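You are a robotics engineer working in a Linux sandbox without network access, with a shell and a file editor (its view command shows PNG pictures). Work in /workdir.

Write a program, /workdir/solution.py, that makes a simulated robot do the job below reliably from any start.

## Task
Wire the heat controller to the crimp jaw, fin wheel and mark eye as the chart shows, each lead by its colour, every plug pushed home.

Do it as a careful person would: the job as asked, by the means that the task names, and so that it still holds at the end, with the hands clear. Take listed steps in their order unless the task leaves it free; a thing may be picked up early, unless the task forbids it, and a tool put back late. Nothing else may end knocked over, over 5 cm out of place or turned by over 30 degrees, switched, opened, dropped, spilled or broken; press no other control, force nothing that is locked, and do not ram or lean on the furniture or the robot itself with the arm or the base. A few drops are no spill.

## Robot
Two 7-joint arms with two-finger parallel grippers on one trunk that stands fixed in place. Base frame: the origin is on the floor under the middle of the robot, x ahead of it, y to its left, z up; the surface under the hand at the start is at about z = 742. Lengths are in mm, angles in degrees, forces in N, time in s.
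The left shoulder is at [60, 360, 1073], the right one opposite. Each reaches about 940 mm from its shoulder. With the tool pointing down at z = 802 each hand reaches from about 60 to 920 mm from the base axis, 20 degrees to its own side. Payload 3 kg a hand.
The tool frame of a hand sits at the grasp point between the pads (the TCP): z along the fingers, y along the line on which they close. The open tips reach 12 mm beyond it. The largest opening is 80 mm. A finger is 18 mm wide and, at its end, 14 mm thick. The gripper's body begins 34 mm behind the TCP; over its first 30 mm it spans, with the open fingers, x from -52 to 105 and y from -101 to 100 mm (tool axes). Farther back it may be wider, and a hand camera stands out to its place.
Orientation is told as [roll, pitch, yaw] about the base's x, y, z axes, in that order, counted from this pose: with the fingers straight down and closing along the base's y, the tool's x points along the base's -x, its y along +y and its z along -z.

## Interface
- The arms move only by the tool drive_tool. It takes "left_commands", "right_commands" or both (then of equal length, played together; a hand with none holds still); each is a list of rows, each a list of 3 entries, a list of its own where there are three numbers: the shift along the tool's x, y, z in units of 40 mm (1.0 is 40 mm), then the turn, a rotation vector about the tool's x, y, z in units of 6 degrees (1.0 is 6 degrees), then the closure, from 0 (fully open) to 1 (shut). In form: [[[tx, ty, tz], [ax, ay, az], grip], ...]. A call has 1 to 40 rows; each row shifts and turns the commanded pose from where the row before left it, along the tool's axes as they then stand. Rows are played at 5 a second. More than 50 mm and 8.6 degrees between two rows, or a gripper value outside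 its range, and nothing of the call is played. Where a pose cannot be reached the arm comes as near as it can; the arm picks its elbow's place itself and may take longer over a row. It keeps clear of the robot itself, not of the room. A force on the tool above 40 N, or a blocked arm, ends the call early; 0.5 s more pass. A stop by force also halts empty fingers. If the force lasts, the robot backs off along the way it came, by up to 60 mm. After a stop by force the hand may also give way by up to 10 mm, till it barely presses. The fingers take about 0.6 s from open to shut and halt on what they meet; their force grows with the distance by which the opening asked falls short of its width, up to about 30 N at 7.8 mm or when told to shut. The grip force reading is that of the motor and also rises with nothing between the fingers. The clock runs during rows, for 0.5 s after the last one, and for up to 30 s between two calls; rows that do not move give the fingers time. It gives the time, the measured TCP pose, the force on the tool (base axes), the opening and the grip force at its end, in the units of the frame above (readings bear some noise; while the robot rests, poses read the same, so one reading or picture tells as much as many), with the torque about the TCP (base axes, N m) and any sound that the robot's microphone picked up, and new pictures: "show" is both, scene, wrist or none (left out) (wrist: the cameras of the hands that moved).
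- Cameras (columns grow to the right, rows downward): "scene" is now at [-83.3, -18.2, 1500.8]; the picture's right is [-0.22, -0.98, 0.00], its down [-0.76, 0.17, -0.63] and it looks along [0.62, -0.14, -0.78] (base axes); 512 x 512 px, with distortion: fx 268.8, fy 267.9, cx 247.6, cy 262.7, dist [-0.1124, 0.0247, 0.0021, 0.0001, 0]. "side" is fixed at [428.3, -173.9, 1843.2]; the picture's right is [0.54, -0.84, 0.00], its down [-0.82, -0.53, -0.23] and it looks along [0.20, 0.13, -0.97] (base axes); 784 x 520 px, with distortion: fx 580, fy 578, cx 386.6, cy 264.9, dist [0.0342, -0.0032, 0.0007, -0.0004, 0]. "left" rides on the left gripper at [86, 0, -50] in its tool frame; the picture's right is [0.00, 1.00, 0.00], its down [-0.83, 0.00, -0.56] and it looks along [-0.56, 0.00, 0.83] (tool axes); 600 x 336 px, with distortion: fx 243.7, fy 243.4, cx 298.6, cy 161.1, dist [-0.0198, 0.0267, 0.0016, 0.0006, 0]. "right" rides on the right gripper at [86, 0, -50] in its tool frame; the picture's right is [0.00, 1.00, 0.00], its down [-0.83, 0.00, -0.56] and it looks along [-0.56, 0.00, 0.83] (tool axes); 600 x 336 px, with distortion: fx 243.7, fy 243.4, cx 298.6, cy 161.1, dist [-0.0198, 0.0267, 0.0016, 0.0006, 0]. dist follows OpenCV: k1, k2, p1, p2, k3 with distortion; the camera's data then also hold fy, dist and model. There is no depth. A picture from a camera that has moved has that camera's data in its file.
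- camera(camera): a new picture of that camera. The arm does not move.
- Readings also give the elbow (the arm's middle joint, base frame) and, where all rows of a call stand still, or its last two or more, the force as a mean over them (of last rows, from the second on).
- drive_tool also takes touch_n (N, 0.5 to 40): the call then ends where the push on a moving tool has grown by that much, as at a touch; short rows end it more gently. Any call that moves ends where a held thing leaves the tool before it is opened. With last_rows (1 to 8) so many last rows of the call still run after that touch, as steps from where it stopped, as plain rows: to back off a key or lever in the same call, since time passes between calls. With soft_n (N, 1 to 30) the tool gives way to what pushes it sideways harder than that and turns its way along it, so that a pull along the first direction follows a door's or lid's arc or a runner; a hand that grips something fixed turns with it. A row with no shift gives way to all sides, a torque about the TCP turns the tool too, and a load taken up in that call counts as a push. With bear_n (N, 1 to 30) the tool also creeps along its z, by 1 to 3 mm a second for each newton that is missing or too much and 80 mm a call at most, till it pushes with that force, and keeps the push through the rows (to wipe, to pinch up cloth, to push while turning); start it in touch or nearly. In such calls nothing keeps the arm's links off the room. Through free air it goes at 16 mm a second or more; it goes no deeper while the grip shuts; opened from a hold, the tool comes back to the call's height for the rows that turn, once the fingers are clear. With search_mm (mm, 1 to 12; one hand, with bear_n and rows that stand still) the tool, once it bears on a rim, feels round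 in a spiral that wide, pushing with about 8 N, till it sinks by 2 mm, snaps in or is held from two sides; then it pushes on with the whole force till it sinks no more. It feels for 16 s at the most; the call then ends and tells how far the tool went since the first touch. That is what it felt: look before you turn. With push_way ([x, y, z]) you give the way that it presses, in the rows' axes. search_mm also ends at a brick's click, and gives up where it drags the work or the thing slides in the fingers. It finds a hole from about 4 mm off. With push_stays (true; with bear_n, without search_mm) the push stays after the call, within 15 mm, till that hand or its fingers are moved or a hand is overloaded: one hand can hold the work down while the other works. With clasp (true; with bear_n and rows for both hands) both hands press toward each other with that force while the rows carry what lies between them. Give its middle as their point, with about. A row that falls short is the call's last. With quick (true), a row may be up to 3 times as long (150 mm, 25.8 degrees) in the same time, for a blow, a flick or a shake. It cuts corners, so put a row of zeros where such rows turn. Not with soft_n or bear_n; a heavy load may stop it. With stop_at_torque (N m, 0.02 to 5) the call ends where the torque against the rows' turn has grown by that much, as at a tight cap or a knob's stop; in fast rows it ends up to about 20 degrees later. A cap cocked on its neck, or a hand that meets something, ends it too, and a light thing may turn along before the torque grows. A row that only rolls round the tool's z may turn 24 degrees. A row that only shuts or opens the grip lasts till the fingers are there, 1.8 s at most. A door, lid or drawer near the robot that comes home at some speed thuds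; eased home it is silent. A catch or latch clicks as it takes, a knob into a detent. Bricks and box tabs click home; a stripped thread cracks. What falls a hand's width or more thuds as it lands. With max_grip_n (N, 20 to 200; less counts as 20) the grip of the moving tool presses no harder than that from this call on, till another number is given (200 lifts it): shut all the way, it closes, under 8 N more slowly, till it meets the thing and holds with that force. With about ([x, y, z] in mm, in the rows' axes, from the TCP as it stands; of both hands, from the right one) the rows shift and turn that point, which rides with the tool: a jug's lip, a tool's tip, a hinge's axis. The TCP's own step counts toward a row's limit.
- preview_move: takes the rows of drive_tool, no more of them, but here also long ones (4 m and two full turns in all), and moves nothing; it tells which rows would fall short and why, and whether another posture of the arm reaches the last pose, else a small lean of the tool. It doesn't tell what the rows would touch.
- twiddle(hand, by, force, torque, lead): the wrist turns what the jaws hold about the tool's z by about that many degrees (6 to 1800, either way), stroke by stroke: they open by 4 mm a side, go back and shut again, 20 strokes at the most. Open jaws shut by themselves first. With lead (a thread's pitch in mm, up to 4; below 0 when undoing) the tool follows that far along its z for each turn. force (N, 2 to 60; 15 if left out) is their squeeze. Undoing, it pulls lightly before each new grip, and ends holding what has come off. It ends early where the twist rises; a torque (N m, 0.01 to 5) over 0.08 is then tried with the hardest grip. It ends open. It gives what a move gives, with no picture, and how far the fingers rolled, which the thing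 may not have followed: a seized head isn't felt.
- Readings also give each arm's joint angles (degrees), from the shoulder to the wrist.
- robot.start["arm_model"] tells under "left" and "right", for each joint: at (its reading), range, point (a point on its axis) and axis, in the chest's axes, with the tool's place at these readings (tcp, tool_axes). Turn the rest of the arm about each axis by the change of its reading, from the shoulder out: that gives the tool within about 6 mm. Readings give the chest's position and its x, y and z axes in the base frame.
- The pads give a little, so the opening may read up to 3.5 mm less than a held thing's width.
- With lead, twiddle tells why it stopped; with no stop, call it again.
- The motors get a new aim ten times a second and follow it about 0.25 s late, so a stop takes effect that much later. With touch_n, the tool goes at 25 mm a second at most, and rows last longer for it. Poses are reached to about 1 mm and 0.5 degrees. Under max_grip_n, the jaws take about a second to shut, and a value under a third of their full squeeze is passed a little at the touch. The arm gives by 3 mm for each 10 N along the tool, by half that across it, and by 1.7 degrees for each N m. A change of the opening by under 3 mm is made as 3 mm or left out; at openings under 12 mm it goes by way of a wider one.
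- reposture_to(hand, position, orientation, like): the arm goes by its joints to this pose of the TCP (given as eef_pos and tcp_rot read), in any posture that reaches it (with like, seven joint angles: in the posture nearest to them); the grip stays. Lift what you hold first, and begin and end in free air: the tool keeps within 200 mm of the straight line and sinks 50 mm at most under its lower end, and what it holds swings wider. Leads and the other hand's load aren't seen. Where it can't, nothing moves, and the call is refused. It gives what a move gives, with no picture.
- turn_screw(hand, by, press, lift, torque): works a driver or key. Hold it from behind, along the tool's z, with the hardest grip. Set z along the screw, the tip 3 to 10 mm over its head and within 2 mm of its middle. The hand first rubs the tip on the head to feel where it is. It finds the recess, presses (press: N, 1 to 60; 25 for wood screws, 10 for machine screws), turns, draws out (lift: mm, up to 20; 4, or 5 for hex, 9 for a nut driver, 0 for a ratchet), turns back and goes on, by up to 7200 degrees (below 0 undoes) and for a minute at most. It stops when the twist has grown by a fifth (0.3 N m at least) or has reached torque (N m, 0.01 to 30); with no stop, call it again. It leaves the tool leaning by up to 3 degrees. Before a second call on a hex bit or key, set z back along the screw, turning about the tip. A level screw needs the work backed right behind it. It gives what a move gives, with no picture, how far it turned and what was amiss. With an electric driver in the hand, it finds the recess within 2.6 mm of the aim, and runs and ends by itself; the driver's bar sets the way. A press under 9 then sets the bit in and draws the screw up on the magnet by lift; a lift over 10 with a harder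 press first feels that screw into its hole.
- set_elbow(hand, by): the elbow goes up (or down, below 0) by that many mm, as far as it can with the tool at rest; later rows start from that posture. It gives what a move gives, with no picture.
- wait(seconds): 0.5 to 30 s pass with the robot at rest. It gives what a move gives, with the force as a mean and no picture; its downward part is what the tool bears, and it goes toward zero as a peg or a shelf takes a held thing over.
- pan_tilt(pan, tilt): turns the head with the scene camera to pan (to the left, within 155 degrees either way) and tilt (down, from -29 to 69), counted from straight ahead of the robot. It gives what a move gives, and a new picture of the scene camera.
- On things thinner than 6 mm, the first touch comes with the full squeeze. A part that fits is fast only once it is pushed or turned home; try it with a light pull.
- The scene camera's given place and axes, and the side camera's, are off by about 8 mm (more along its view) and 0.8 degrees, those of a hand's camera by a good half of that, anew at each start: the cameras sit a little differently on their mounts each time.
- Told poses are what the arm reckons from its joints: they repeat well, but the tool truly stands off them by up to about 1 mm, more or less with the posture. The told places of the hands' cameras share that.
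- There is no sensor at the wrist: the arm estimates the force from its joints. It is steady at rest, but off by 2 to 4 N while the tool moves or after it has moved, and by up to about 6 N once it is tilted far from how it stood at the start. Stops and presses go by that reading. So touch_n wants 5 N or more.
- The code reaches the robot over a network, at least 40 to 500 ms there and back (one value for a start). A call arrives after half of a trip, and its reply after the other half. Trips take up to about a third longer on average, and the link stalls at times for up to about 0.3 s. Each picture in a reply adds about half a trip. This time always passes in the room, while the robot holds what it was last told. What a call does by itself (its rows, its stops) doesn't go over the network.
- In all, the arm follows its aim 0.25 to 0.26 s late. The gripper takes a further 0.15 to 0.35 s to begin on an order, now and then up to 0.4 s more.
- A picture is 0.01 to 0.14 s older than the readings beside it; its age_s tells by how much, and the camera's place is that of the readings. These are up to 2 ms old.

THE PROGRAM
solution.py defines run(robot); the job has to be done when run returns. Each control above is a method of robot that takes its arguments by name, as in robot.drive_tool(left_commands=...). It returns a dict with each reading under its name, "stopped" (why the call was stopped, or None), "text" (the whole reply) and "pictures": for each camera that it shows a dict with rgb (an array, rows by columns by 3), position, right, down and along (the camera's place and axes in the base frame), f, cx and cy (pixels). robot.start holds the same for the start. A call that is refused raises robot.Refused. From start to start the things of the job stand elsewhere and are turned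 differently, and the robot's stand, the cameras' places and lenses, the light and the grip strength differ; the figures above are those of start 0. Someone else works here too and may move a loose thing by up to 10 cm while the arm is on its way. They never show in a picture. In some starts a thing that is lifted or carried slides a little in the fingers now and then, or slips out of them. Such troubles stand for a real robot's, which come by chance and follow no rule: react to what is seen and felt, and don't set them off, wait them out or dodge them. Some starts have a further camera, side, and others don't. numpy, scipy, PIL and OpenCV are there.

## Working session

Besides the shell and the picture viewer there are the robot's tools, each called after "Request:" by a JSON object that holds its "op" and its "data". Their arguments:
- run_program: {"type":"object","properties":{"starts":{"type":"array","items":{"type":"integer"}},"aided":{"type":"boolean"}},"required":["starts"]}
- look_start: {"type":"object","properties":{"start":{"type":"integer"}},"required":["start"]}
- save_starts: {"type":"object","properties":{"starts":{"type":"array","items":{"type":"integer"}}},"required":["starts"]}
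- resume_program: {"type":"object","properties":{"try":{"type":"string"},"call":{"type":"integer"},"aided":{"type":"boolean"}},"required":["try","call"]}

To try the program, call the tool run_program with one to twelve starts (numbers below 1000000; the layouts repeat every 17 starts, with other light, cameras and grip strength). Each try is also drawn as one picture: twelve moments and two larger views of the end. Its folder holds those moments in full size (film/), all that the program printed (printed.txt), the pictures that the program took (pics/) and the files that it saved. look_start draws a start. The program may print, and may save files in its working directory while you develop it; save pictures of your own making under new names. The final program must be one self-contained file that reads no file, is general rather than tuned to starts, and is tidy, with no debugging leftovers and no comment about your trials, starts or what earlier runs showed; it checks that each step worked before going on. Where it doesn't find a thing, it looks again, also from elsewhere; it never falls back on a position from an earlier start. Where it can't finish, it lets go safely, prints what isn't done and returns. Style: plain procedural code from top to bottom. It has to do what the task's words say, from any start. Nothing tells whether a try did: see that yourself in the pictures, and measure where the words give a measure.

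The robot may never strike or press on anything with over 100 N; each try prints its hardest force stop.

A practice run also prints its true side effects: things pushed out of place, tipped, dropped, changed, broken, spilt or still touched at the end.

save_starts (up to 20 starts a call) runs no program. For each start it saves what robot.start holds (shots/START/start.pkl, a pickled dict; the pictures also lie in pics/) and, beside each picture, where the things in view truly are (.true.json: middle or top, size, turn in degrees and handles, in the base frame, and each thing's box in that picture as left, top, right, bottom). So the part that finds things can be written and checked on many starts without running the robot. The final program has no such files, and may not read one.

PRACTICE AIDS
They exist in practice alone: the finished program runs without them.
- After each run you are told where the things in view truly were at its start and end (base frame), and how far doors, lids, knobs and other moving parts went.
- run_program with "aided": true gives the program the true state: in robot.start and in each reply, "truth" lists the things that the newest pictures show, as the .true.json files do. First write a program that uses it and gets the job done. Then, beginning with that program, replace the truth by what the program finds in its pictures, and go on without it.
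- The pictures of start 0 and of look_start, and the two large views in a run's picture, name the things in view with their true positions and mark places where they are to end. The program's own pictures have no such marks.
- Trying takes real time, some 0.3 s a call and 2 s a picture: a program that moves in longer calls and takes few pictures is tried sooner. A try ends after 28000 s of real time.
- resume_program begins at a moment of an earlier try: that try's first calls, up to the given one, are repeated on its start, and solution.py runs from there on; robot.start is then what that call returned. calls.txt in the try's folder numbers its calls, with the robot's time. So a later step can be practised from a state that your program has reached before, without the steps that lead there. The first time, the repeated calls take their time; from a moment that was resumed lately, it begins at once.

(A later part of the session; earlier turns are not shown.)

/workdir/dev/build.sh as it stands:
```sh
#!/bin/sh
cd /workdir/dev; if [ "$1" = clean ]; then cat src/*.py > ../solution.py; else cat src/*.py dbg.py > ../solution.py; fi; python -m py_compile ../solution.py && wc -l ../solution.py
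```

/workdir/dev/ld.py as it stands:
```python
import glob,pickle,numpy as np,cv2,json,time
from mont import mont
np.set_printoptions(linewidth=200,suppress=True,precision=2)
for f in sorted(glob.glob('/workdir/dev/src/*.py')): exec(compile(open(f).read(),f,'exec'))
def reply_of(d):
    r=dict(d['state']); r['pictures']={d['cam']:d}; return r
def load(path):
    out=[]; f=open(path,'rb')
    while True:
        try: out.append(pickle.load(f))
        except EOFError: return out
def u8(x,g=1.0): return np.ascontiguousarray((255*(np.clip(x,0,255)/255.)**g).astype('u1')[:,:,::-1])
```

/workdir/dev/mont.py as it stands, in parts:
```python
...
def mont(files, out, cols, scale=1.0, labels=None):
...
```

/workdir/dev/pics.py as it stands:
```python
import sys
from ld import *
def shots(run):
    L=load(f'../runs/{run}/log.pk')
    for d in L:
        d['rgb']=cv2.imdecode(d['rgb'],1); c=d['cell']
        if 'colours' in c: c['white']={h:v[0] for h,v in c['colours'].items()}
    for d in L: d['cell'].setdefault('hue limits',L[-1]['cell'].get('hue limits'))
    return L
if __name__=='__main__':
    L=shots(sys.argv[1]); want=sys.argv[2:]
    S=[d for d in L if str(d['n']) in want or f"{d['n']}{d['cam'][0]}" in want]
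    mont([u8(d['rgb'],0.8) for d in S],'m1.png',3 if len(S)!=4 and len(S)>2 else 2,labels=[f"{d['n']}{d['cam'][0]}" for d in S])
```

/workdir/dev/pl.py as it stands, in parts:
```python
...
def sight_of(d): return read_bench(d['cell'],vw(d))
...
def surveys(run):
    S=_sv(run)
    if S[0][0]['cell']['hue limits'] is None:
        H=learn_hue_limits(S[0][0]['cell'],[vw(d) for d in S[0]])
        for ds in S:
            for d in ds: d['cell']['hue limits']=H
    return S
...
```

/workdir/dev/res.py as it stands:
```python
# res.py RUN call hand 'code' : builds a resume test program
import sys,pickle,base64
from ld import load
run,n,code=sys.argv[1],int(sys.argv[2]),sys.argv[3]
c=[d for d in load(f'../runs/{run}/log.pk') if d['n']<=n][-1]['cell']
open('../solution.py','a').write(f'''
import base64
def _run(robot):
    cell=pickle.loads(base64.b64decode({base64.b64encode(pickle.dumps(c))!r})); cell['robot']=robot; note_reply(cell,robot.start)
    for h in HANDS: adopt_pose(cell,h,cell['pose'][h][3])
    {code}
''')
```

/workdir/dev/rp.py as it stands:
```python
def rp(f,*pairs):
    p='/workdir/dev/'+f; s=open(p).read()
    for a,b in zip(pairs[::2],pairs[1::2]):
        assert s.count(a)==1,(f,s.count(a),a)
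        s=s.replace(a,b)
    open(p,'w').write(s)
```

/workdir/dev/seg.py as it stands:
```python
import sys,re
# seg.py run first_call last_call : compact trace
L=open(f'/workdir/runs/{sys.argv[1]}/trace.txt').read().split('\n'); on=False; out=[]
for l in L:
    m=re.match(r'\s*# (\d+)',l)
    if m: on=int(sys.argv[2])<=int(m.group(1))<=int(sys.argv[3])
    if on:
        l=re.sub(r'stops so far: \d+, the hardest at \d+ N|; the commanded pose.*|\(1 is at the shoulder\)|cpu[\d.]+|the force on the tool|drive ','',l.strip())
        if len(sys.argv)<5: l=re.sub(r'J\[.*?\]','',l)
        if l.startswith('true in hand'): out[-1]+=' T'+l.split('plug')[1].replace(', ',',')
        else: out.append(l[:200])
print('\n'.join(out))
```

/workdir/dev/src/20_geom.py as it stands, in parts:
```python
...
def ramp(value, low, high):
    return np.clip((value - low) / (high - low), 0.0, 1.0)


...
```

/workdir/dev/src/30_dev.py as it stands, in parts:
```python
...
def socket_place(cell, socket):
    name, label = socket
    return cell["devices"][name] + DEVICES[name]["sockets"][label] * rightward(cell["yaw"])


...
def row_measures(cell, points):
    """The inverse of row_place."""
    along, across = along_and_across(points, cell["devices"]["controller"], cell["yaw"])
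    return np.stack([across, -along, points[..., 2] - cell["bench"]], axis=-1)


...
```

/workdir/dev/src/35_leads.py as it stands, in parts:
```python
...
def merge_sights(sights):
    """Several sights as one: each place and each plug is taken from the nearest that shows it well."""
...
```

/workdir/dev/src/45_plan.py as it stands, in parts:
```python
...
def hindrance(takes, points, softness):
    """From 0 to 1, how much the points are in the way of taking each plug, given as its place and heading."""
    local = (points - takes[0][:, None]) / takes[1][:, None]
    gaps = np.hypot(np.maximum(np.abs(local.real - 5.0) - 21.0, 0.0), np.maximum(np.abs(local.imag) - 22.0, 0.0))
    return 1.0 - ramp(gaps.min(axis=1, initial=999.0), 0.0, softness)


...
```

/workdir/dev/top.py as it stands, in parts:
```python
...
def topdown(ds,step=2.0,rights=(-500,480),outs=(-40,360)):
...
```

View /workdir/dev/m1.png

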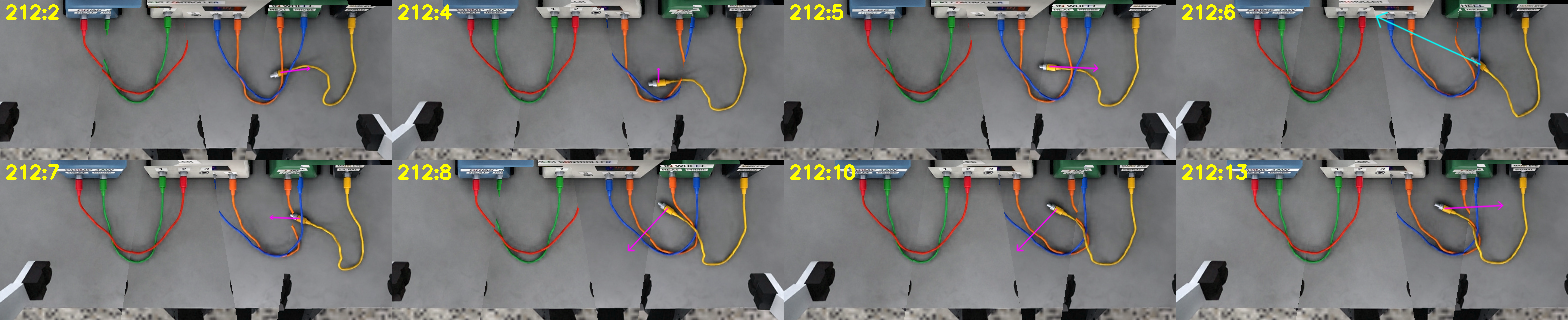

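```bash
cd /workdir/dev && mkdir -p old/v8 && cp src/*.py old/v8/ && cat > e18.py <<'EOF'
from rp import rp
rp('src/45_plan.py',
'''    """The spots that a loose plug might be moved to, each with the cost of the whole job by way of it."""
''','''    """The spots that a loose plug might be moved to, each with the cost of the whole job by way of it.

    The more often it was moved in vain, the more it counts that it comes to lie well clear of the other leads.
    """
''',
'''    for spot in np.add.outer(here.real + np.arange(-240.0, 241.0, 24.0), -1j * np.arange(75.0, 200.0, 28.0)).ravel():
''','''    stuck = ramp(len(tried), 1.0, 4.0)
    outs = np.arange(75.0, 200.0 + 56.0 * stuck, 28.0)
    for spot in np.add.outer(here.real + np.arange(-240.0, 241.0, 24.0), -1j * outs).ravel():
''',
'''            cost += 1.5 * hindrance(np.array([[spot], [lay["heads"][end]]]), neighbour["points"][state], 25.0)[0]
''','''            cost += 1.5 * hindrance(np.array([[spot], [lay["heads"][end]]]), neighbour["points"][state], 25.0)[0]
            leg = trial[index]["legs"][lead["state"], end, :None if neighbour["colour"] in lead["under"] else 6]
            cost += STUCK_COST * stuck * ramp(np.abs(leg[:, None] - neighbour["points"][state]).min(), 35.0, 10.0)
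''',
'''SHIFT_COST = 1.4
''','''SHIFT_COST = 1.4
STUCK_COST = 2.5
''')
EOF
python e18.py; cat > ch.py <<'EOF'
from pl import *
import types
A=types.ModuleType('m'); exec(''.join(open(f).read() for f in sorted(glob.glob('old/v8/*.py'))),A.__dict__)
ims=[];lab=[]
for a in sys.argv[1:]:
    r,ks=a.split(':'); S=surveys(r)
    for k in map(int,ks.split(',')):
        ds=S[k]; c=dict(ds[0]['cell']); c['seated']=set(c['seated']); ov=merge_sights([sight_of(dict(d,cell=c)) for d in ds]); im=topdown(ds,2.5)
        px=lambda p:tuple(int(v) for v in (row_measures(c,p)[:2]+[500,40])/2.5)
        for f,col in ((A.choose_move,(255,0,255)),(choose_move,(255,255,255))):
            m=f(c,ov); b=m[2]['place'] if m[2] else socket_place(c,m[1]); cv2.arrowedLine(im,px(m[0]['place']),px(b),col,1,cv2.LINE_AA,tipLength=.1)
        ims.append(im); lab.append(f"{r[:3]}:{k} n{len(c['shifts'][m[0]['colour']])}")
mont(ims,'m1.png',4,labels=lab)
EOF
python ch.py 032_start212:13,14,15,16,18,45,48 034_start212:2,4,5,7,8
```

```text
(no output)
```

View /workdir/dev/m1.png

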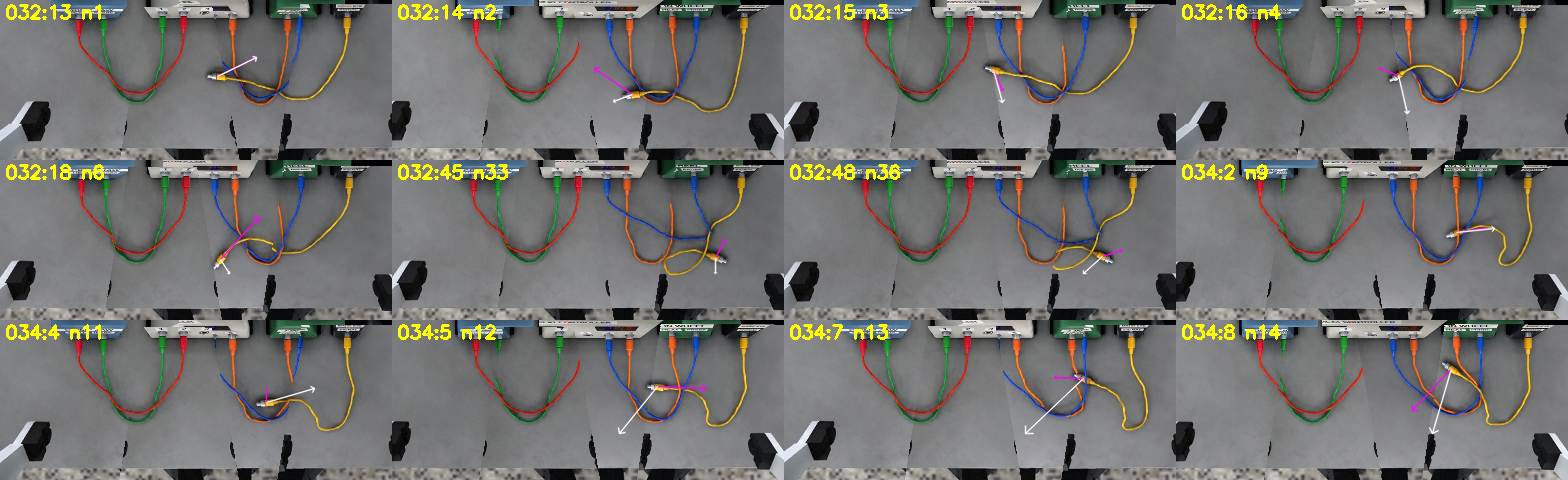

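```bash
cd /workdir/dev && python -c "
from top import *
S=surveys('032_start212'); print([S[k][-1]['n'] for k in (12,13,14)])"; python seg.py 032_start212 285 289 | cut -c1-90
```

```text
[288, 306, 325]
# 285 731.9 l [670.4,411.3,950.2,3.2,21.8] F[-1.0,-0.6,-0.9] o26.5 
# 286 set_e 733.1 l [670.5,412.3,950.3,3.4,21.8] F[-0.9,0.5,0.6] o26.5 
# 287 737.4 l [672.7,371.4,950.6,3.3,21.8] F[0.0,0.1,0.0] o80.0  r [697.7,-17.3,950.4,3.2,
# 288 739.8 l [654.2,179.8,952.0,3.4,21.8] F[-0.5,0.7,0.8] o80.0  r [679.7,-218.8,950.8,3.
> choose_move
< choose_move [y<720,-61,57;1.30>,[controller,3],{place:[648.7, 54.5, 742.4],yaw:45.15}] 
# 289 744.3 l [560.3,520.4,985.7,35.0,20.1] F[-0.7,-0.9,0.4] o80.0 
> look_closely  right y<720,-61,57;1.30>
```

```bash
cd /workdir/dev && ./build.sh && python res.py 032_start212 288 'globals()["ROUNDS"]=20; _ts=try_seats; globals()["try_seats"]=lambda c,s: True if len(s)==10 else _ts(c,s); wire_all(cell); stand_clear(cell)'
```

```text
1788 ../solution.py
```

Request:
{"op": "resume_program", "data": {"try": "032_start212", "call": 288}}

```text
start 212: the program ran to its end; ended at 968 s after 84 calls; force stops 0; side effects: none; picture: runs/035_start212/film.png
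truly, at the start (base frame, mm): green lead middle [615.0, 262.0, 738.0]; green plug middle [738.0, 292.0, 742.0], turned -104.0 degrees; green plug middle [737.0, 182.0, 742.0], turned -113.0 degrees; red lead middle [582.0, 372.0, 739.0]; red plug middle [675.0, 483.0, 742.0], turned -71.0 degrees; red plug middle [684.0, 407.0, 742.0], turned -36.0 degrees; yellow lead middle [632.0, -129.0, 738.0]; yellow plug middle [749.0, -32.0, 742.0], turned -52.0 degrees; yellow plug middle [752.0, -210.0, 742.0], turned -111.0 degrees; blue lead middle [585.0, 71.0, 738.0]; blue plug middle [716.0, 114.0, 742.0], turned -85.0 degrees; blue plug middle [698.0, 71.0, 742.0], turned -65.0 degrees; orange lead middle [610.0, -135.0, 739.0]; orange plug middle [671.0, -40.0, 742.0], turned -70.0 degrees; orange plug middle [769.0, -124.0, 742.0], turned -77.0 degrees
truly, at the end (base frame, mm): green lead middle [656.0, 245.0, 756.0]; green plug middle [770.0, 331.0, 779.0], turned -86.0 degrees; green plug middle [780.0, 178.0, 780.0], turned -86.0 degrees; red lead middle [667.0, 245.0, 762.0]; red plug middle [767.0, 384.0, 780.0], turned -87.0 degrees; red plug middle [783.0, 133.0, 780.0], turned -87.0 degrees; yellow lead middle [727.0, -97.0, 771.0]; yellow plug middle [785.0, 88.0, 781.0], turned -86.0 degrees; yellow plug middle [808.0, -275.0, 779.0], turned -88.0 degrees; blue lead middle [681.0, -71.0, 759.0]; blue plug middle [788.0, 43.0, 779.0], turned -86.0 degrees; blue plug middle [802.0, -172.0, 779.0], turned -87.0 degrees; orange lead middle [674.0, -68.0, 756.0]; orange plug middle [791.0, -2.0, 779.0], turned -86.0 degrees; orange plug middle [799.0, -120.0, 779.0], turned -86.0 degrees
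10 seated; sh:yR+ sh:yR- sh:yL+ pl:yL+
```

```bash
cd /workdir/dev && ./build.sh && python res.py 032_start212 430 'globals()["ROUNDS"]=20; _ts=try_seats; globals()["try_seats"]=lambda c,s: True if len(s)==10 else _ts(c,s); wire_all(cell); stand_clear(cell)'
```

```text
1788 ../solution.py
```

Request:
{"op": "resume_program", "data": {"try": "032_start212", "call": 430}}

```text
start 212: the program ran to its end; ended at 1671 s after 187 calls; force stops 0; side effects: none; picture: runs/036_start212/film.png
truly, at the start (base frame, mm): green lead middle [615.0, 262.0, 738.0]; green plug middle [738.0, 292.0, 742.0], turned -104.0 degrees; green plug middle [737.0, 182.0, 742.0], turned -113.0 degrees; red lead middle [582.0, 372.0, 739.0]; red plug middle [675.0, 483.0, 742.0], turned -71.0 degrees; red plug middle [684.0, 407.0, 742.0], turned -36.0 degrees; yellow lead middle [632.0, -129.0, 738.0]; yellow plug middle [749.0, -32.0, 742.0], turned -52.0 degrees; yellow plug middle [752.0, -210.0, 742.0], turned -111.0 degrees; blue lead middle [585.0, 71.0, 738.0]; blue plug middle [716.0, 114.0, 742.0], turned -85.0 degrees; blue plug middle [698.0, 71.0, 742.0], turned -65.0 degrees; orange lead middle [610.0, -135.0, 739.0]; orange plug middle [671.0, -40.0, 742.0], turned -70.0 degrees; orange plug middle [769.0, -124.0, 742.0], turned -77.0 degrees
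truly, at the end (base frame, mm): green lead middle [656.0, 245.0, 756.0]; green plug middle [770.0, 331.0, 779.0], turned -86.0 degrees; green plug middle [780.0, 178.0, 780.0], turned -86.0 degrees; red lead middle [667.0, 245.0, 762.0]; red plug middle [767.0, 384.0, 780.0], turned -87.0 degrees; red plug middle [783.0, 133.0, 780.0], turned -87.0 degrees; yellow lead middle [729.0, -98.0, 780.0]; yellow plug middle [786.0, 88.0, 780.0], turned -77.0 degrees; yellow plug middle [808.0, -275.0, 779.0], turned -88.0 degrees; blue lead middle [694.0, -105.0, 764.0]; blue plug middle [788.0, 43.0, 780.0], turned -85.0 degrees; blue plug middle [801.0, -172.0, 779.0], turned -86.0 degrees; orange lead middle [692.0, -110.0, 757.0]; orange plug middle [791.0, -2.0, 780.0], turned -85.0 degrees; orange plug middle [799.0, -121.0, 779.0], turned -85.0 degrees
10 seated; sh:yR- sh:yR+ sh:yR+ sh:yR+ sh:yR+ sh:yR+ pl:yL+
```

```bash
cd /workdir/dev && mkdir -p old/v9 && cp src/*.py old/v9/ && ./build.sh clean && cp ../solution.py old/solution_v9.py && awk 'length>120{print FILENAME":"FNR}' src/*.py; grep -n -i -E 'open\(|pickle|debug|trial(s| run)|start [0-9]|truth' ../solution.py
```

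```text
1727 ../solution.py
```

Request:
{"op": "run_program", "data": {"starts": [221,222,223,224,225,226,227], "aided": false}}

```text
start 221: the program ran to its end; ended at 1305 s after 574 calls; force stops 0; side effects: none; picture: runs/037_start221/film.png
truly, at the start (base frame, mm): green lead middle [587.0, 57.0, 745.0]; green plug middle [725.0, 96.0, 749.0], turned -95.0 degrees; green plug middle [687.0, -47.0, 749.0], turned -109.0 degrees; red lead middle [610.0, 168.0, 745.0]; red plug middle [710.0, 219.0, 749.0], turned -60.0 degrees; red plug middle [738.0, 198.0, 749.0], turned -101.0 degrees; yellow lead middle [558.0, -414.0, 745.0]; yellow plug middle [682.0, -351.0, 749.0], turned -78.0 degrees; yellow plug middle [683.0, -449.0, 749.0], turned -87.0 degrees; blue lead middle [536.0, -143.0, 745.0]; blue plug middle [667.0, -151.0, 749.0], turned -98.0 degrees; blue plug middle [646.0, -201.0, 749.0], turned -103.0 degrees; orange lead middle [461.0, -278.0, 745.0]; orange plug middle [569.0, -240.0, 749.0], turned -104.0 degrees; orange plug middle [598.0, -347.0, 749.0], turned -103.0 degrees
truly, at the end (base frame, mm): green lead middle [619.0, 28.0, 757.0]; green plug middle [739.0, 94.0, 786.0], turned -94.0 degrees; green plug middle [728.0, -60.0, 786.0], turned -95.0 degrees; red lead middle [638.0, 43.0, 769.0]; red plug middle [725.0, -105.0, 786.0], turned -94.0 degrees; red plug middle [742.0, 146.0, 787.0], turned 86.0 degrees; yellow lead middle [640.0, -327.0, 781.0]; yellow plug middle [721.0, -150.0, 787.0], turned -94.0 degrees; yellow plug middle [696.0, -514.0, 787.0], turned -95.0 degrees; blue lead middle [597.0, -293.0, 767.0]; blue plug middle [718.0, -194.0, 787.0], turned -94.0 degrees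; blue plug middle [703.0, -410.0, 787.0], turned -95.0 degrees; orange lead middle [590.0, -289.0, 762.0]; orange plug middle [715.0, -239.0, 787.0], turned -94.0 degrees; orange plug middle [707.0, -358.0, 787.0], turned -94.0 degrees

start 222: the program ran to its end; ended at 1128 s after 503 calls; force stops 0; side effects: none; picture: runs/037_start222/film.png
truly, at the start (base frame, mm): green lead middle [505.0, 38.0, 737.0]; green plug middle [642.0, 85.0, 741.0], turned -94.0 degrees; green plug middle [607.0, -70.0, 741.0], turned -117.0 degrees; red lead middle [596.0, 331.0, 737.0]; red plug middle [741.0, 391.0, 741.0], turned -79.0 degrees; red plug middle [693.0, 244.0, 741.0], turned -93.0 degrees; yellow lead middle [482.0, -285.0, 737.0]; yellow plug middle [584.0, -237.0, 741.0], turned -103.0 degrees; yellow plug middle [626.0, -336.0, 741.0], turned -96.0 degrees; blue lead middle [617.0, 14.0, 737.0]; blue plug middle [741.0, 58.0, 741.0], turned -88.0 degrees; blue plug middle [744.0, -22.0, 741.0], turned -88.0 degrees; orange lead middle [582.0, -206.0, 737.0]; orange plug middle [712.0, -218.0, 741.0], turned -117.0 degrees; orange plug middle [689.0, -251.0, 741.0], turned -81.0 degrees
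truly, at the end (base frame, mm): green lead middle [661.0, 109.0, 755.0]; green plug middle [789.0, 172.0, 778.0], turned -97.0 degrees; green plug middle [771.0, 19.0, 778.0], turned -97.0 degrees; red lead middle [673.0, 115.0, 760.0]; red plug middle [795.0, 223.0, 778.0], turned -97.0 degrees; red plug middle [765.0, -26.0, 779.0], turned -98.0 degrees; yellow lead middle [669.0, -244.0, 774.0]; yellow plug middle [760.0, -71.0, 778.0], turned -97.0 degrees; yellow plug middle [716.0, -433.0, 778.0], turned -97.0 degrees; blue lead middle [630.0, -204.0, 759.0]; blue plug middle [754.0, -115.0, 779.0], turned -97.0 degrees; blue plug middle [729.0, -330.0, 778.0], turned -97.0 degrees; orange lead middle [621.0, -206.0, 755.0]; orange plug middle [749.0, -160.0, 778.0], turned -97.0 degrees; orange plug middle [735.0, -278.0, 778.0], turned -97.0 degrees

start 223: the program ran to its end; ended at 1284 s after 577 calls; force stops 0; side effects: none; picture: runs/037_start223/film.png
truly, at the start (base frame, mm): green lead middle [602.0, 57.0, 734.0]; green plug middle [729.0, 96.0, 738.0], turned -91.0 degrees; green plug middle [728.0, 16.0, 738.0], turned -91.0 degrees; red lead middle [545.0, 141.0, 734.0]; red plug middle [633.0, 242.0, 738.0], turned -44.0 degrees; red plug middle [677.0, 160.0, 738.0], turned -67.0 degrees; yellow lead middle [508.0, -498.0, 734.0]; yellow plug middle [653.0, -461.0, 738.0], turned -88.0 degrees; yellow plug middle [609.0, -568.0, 738.0], turned -92.0 degrees; blue lead middle [549.0, -146.0, 734.0]; blue plug middle [643.0, -54.0, 738.0], turned -65.0 degrees; blue plug middle [693.0, -171.0, 738.0], turned -87.0 degrees; orange lead middle [519.0, -236.0, 734.0]; orange plug middle [646.0, -208.0, 738.0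], turned -88.0 degrees; orange plug middle [642.0, -248.0, 738.0], turned -80.0 degrees
truly, at the end (base frame, mm): green lead middle [629.0, 26.0, 752.0]; green plug middle [749.0, 101.0, 775.0], turned -90.0 degrees; green plug middle [749.0, -52.0, 775.0], turned -91.0 degrees; red lead middle [640.0, 29.0, 758.0]; red plug middle [749.0, 153.0, 776.0], turned -89.0 degrees; red plug middle [749.0, -98.0, 775.0], turned -90.0 degrees; yellow lead middle [678.0, -324.0, 772.0]; yellow plug middle [749.0, -143.0, 775.0], turned -90.0 degrees; yellow plug middle [748.0, -507.0, 775.0], turned -91.0 degrees; blue lead middle [669.0, -294.0, 770.0]; blue plug middle [749.0, -187.0, 775.0], turned -91.0 degrees; blue plug middle [748.0, -404.0, 775.0], turned -90.0 degrees; orange lead middle [630.0, -293.0, 749.0]; orange plug middle [748.0, -232.0, 775.0], turned -90.0 degrees; orange plug middle [748.0, -351.0, 775.0], turned -90.0 degrees

start 224: the program ran to its end; ended at 1252 s after 527 calls; force stops 0; side effects: none; picture: runs/037_start224/film.png
truly, at the start (base frame, mm): green lead middle [647.0, -57.0, 746.0]; green plug middle [791.0, -54.0, 750.0], turned -111.0 degrees; green plug middle [736.0, -146.0, 750.0], turned -96.0 degrees; red lead middle [704.0, 233.0, 746.0]; red plug middle [842.0, 162.0, 750.0], turned -125.0 degrees; red plug middle [720.0, 112.0, 750.0], turned -140.0 degrees; yellow lead middle [492.0, -525.0, 748.0]; yellow plug middle [598.0, -505.0, 751.0], turned -124.0 degrees; yellow plug middle [616.0, -619.0, 750.0], turned -108.0 degrees; blue lead middle [582.0, -240.0, 746.0]; blue plug middle [695.0, -242.0, 750.0], turned -110.0 degrees; blue plug middle [716.0, -265.0, 750.0], turned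 -90.0 degrees; orange lead middle [549.0, -405.0, 748.0]; orange plug middle [671.0, -310.0, 750.0], turned -66.0 degrees; orange plug middle [666.0, -443.0, 750.0], turned -91.0 degrees
truly, at the end (base frame, mm): green lead middle [661.0, -49.0, 765.0]; green plug middle [790.0, 7.0, 788.0], turned -99.0 degrees; green plug middle [768.0, -145.0, 788.0], turned -98.0 degrees; red lead middle [671.0, -51.0, 769.0]; red plug middle [797.0, 58.0, 788.0], turned -97.0 degrees; red plug middle [761.0, -190.0, 788.0], turned -97.0 degrees; yellow lead middle [663.0, -405.0, 780.0]; yellow plug middle [755.0, -234.0, 788.0], turned -98.0 degrees; yellow plug middle [703.0, -595.0, 788.0], turned -98.0 degrees; blue lead middle [620.0, -370.0, 768.0]; blue plug middle [749.0, -279.0, 788.0], turned -98.0 degrees; blue plug middle [718.0, -493.0, 788.0], turned -98.0 degrees; orange lead middle [613.0, -374.0, 764.0]; orange plug middle [742.0, -323.0, 788.0], turned -98.0 degrees; orange plug middle [725.0, -441.0, 788.0], turned -98.0 degrees

start 225: the program ran to its end; ended at 1125 s after 488 calls; force stops 0; side effects: none; picture: runs/037_start225/film.png
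truly, at the start (base frame, mm): green lead middle [597.0, 43.0, 748.0]; green plug middle [730.0, 84.0, 752.0], turned -101.0 degrees; green plug middle [700.0, -65.0, 752.0], turned -113.0 degrees; red lead middle [640.0, 266.0, 748.0]; red plug middle [750.0, 174.0, 752.0], turned -144.0 degrees; red plug middle [665.0, 146.0, 752.0], turned -147.0 degrees; yellow lead middle [464.0, -363.0, 748.0]; yellow plug middle [587.0, -358.0, 752.0], turned -146.0 degrees; yellow plug middle [554.0, -462.0, 752.0], turned -136.0 degrees; blue lead middle [534.0, -167.0, 748.0]; blue plug middle [625.0, -113.0, 752.0], turned -90.0 degrees; blue plug middle [682.0, -164.0, 752.0], turned -81.0 degrees; orange lead middle [482.0, -255.0, 748.0]; orange plug middle [612.0, -213.0, 752.0], turned -84.0 degrees; orange plug middle [601.0, -267.0, 752.0], turned -77.0 degrees
truly, at the end (base frame, mm): green lead middle [636.0, 48.0, 776.0]; green plug middle [769.0, 97.0, 790.0], turned -102.0 degrees; green plug middle [736.0, -53.0, 790.0], turned -103.0 degrees; red lead middle [646.0, 48.0, 772.0]; red plug middle [780.0, 148.0, 790.0], turned -102.0 degrees; red plug middle [726.0, -97.0, 790.0], turned -103.0 degrees; yellow lead middle [611.0, -305.0, 786.0]; yellow plug middle [716.0, -141.0, 790.0], turned -103.0 degrees; yellow plug middle [638.0, -498.0, 790.0], turned -103.0 degrees; blue lead middle [573.0, -266.0, 767.0]; blue plug middle [707.0, -185.0, 790.0], turned -103.0 degrees; blue plug middle [660.0, -396.0, 790.0], turned -102.0 degrees; orange lead middle [565.0, -261.0, 768.0]; orange plug middle [697.0, -229.0, 790.0], turned -103.0 degrees; orange plug middle [671.0, -345.0, 790.0], turned -103.0 degrees

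start 226: the program ran to its end; ended at 1177 s after 515 calls; force stops 0; side effects: none; picture: runs/037_start226/film.png
truly, at the start (base frame, mm): green lead middle [617.0, -11.0, 734.0]; green plug middle [758.0, 12.0, 738.0], turned -94.0 degrees; green plug middle [723.0, -70.0, 738.0], turned -91.0 degrees; red lead middle [743.0, 205.0, 734.0]; red plug middle [857.0, 140.0, 738.0], turned -151.0 degrees; red plug middle [778.0, 71.0, 738.0], turned -141.0 degrees; yellow lead middle [426.0, -350.0, 734.0]; yellow plug middle [565.0, -317.0, 738.0], turned -103.0 degrees; yellow plug middle [534.0, -419.0, 738.0], turned -94.0 degrees; blue lead middle [561.0, -39.0, 735.0]; blue plug middle [692.0, -115.0, 738.0], turned -126.0 degrees; blue plug middle [546.0, -175.0, 738.0], turned -170.0 degrees; orange lead middle [473.0, -352.0, 734.0]; orange plug middle [578.0, -272.0, 738.0], turned -70.0 degrees; orange plug middle [605.0, -347.0, 738.0], turned -70.0 degrees
truly, at the end (base frame, mm): green lead middle [647.0, -40.0, 750.0]; green plug middle [781.0, 2.0, 775.0], turned -104.0 degrees; green plug middle [742.0, -147.0, 775.0], turned -104.0 degrees; red lead middle [657.0, -44.0, 755.0]; red plug middle [793.0, 52.0, 775.0], turned -104.0 degrees; red plug middle [731.0, -191.0, 775.0], turned -103.0 degrees; yellow lead middle [608.0, -394.0, 771.0]; yellow plug middle [720.0, -234.0, 775.0], turned -104.0 degrees; yellow plug middle [630.0, -588.0, 775.0], turned -105.0 degrees; blue lead middle [571.0, -355.0, 756.0]; blue plug middle [709.0, -278.0, 775.0], turned -104.0 degrees; blue plug middle [655.0, -487.0, 775.0], turned -104.0 degrees; orange lead middle [565.0, -349.0, 752.0]; orange plug middle [698.0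, -321.0, 775.0], turned -104.0 degrees; orange plug middle [668.0, -437.0, 775.0], turned -104.0 degrees

start 227: the program ran to its end; ended at 1395 s after 579 calls; force stops 0; side effects: none; picture: runs/037_start227/film.png
truly, at the start (base frame, mm): green lead middle [534.0, 95.0, 734.0]; green plug middle [658.0, 52.0, 737.0], turned -125.0 degrees; green plug middle [612.0, -12.0, 738.0], turned -127.0 degrees; red lead middle [449.0, 95.0, 733.0]; red plug middle [566.0, 153.0, 737.0], turned -80.0 degrees; red plug middle [582.0, 74.0, 737.0], turned -80.0 degrees; yellow lead middle [364.0, -448.0, 733.0]; yellow plug middle [490.0, -372.0, 737.0], turned -73.0 degrees; yellow plug middle [486.0, -490.0, 737.0], turned -83.0 degrees; blue lead middle [578.0, -51.0, 733.0]; blue plug middle [722.0, 1.0, 737.0], turned -76.0 degrees; blue plug middle [672.0, -119.0, 737.0], turned -106.0 degrees; orange lead middle [512.0, -367.0, 733.0]; orange plug middle [617.0, -287.0, 737.0], turned -70.0 degrees; orange plug middle [644.0, -363.0, 737.0], turned -70.0 degrees
truly, at the end (base frame, mm): green lead middle [627.0, 65.0, 752.0]; green plug middle [759.0, 117.0, 775.0], turned -101.0 degrees; green plug middle [730.0, -34.0, 775.0], turned -102.0 degrees; red lead middle [638.0, 62.0, 754.0]; red plug middle [769.0, 168.0, 775.0], turned -101.0 degrees; red plug middle [722.0, -78.0, 775.0], turned -102.0 degrees; yellow lead middle [612.0, -289.0, 770.0]; yellow plug middle [713.0, -123.0, 775.0], turned -102.0 degrees; yellow plug middle [645.0, -481.0, 775.0], turned -102.0 degrees; blue lead middle [572.0, -261.0, 755.0]; blue plug middle [705.0, -167.0, 775.0], turned -101.0 degrees; blue plug middle [664.0, -379.0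, 775.0], turned -101.0 degrees; orange lead middle [565.0, -250.0, 751.0]; orange plug middle [696.0, -211.0, 775.0], turned -101.0 degrees; orange plug middle [674.0, -328.0, 775.0], turned -102.0 degrees
```

```bash
cd /workdir/dev && cmp ../solution.py old/solution_v9.py && echo same
```

```text
same
```

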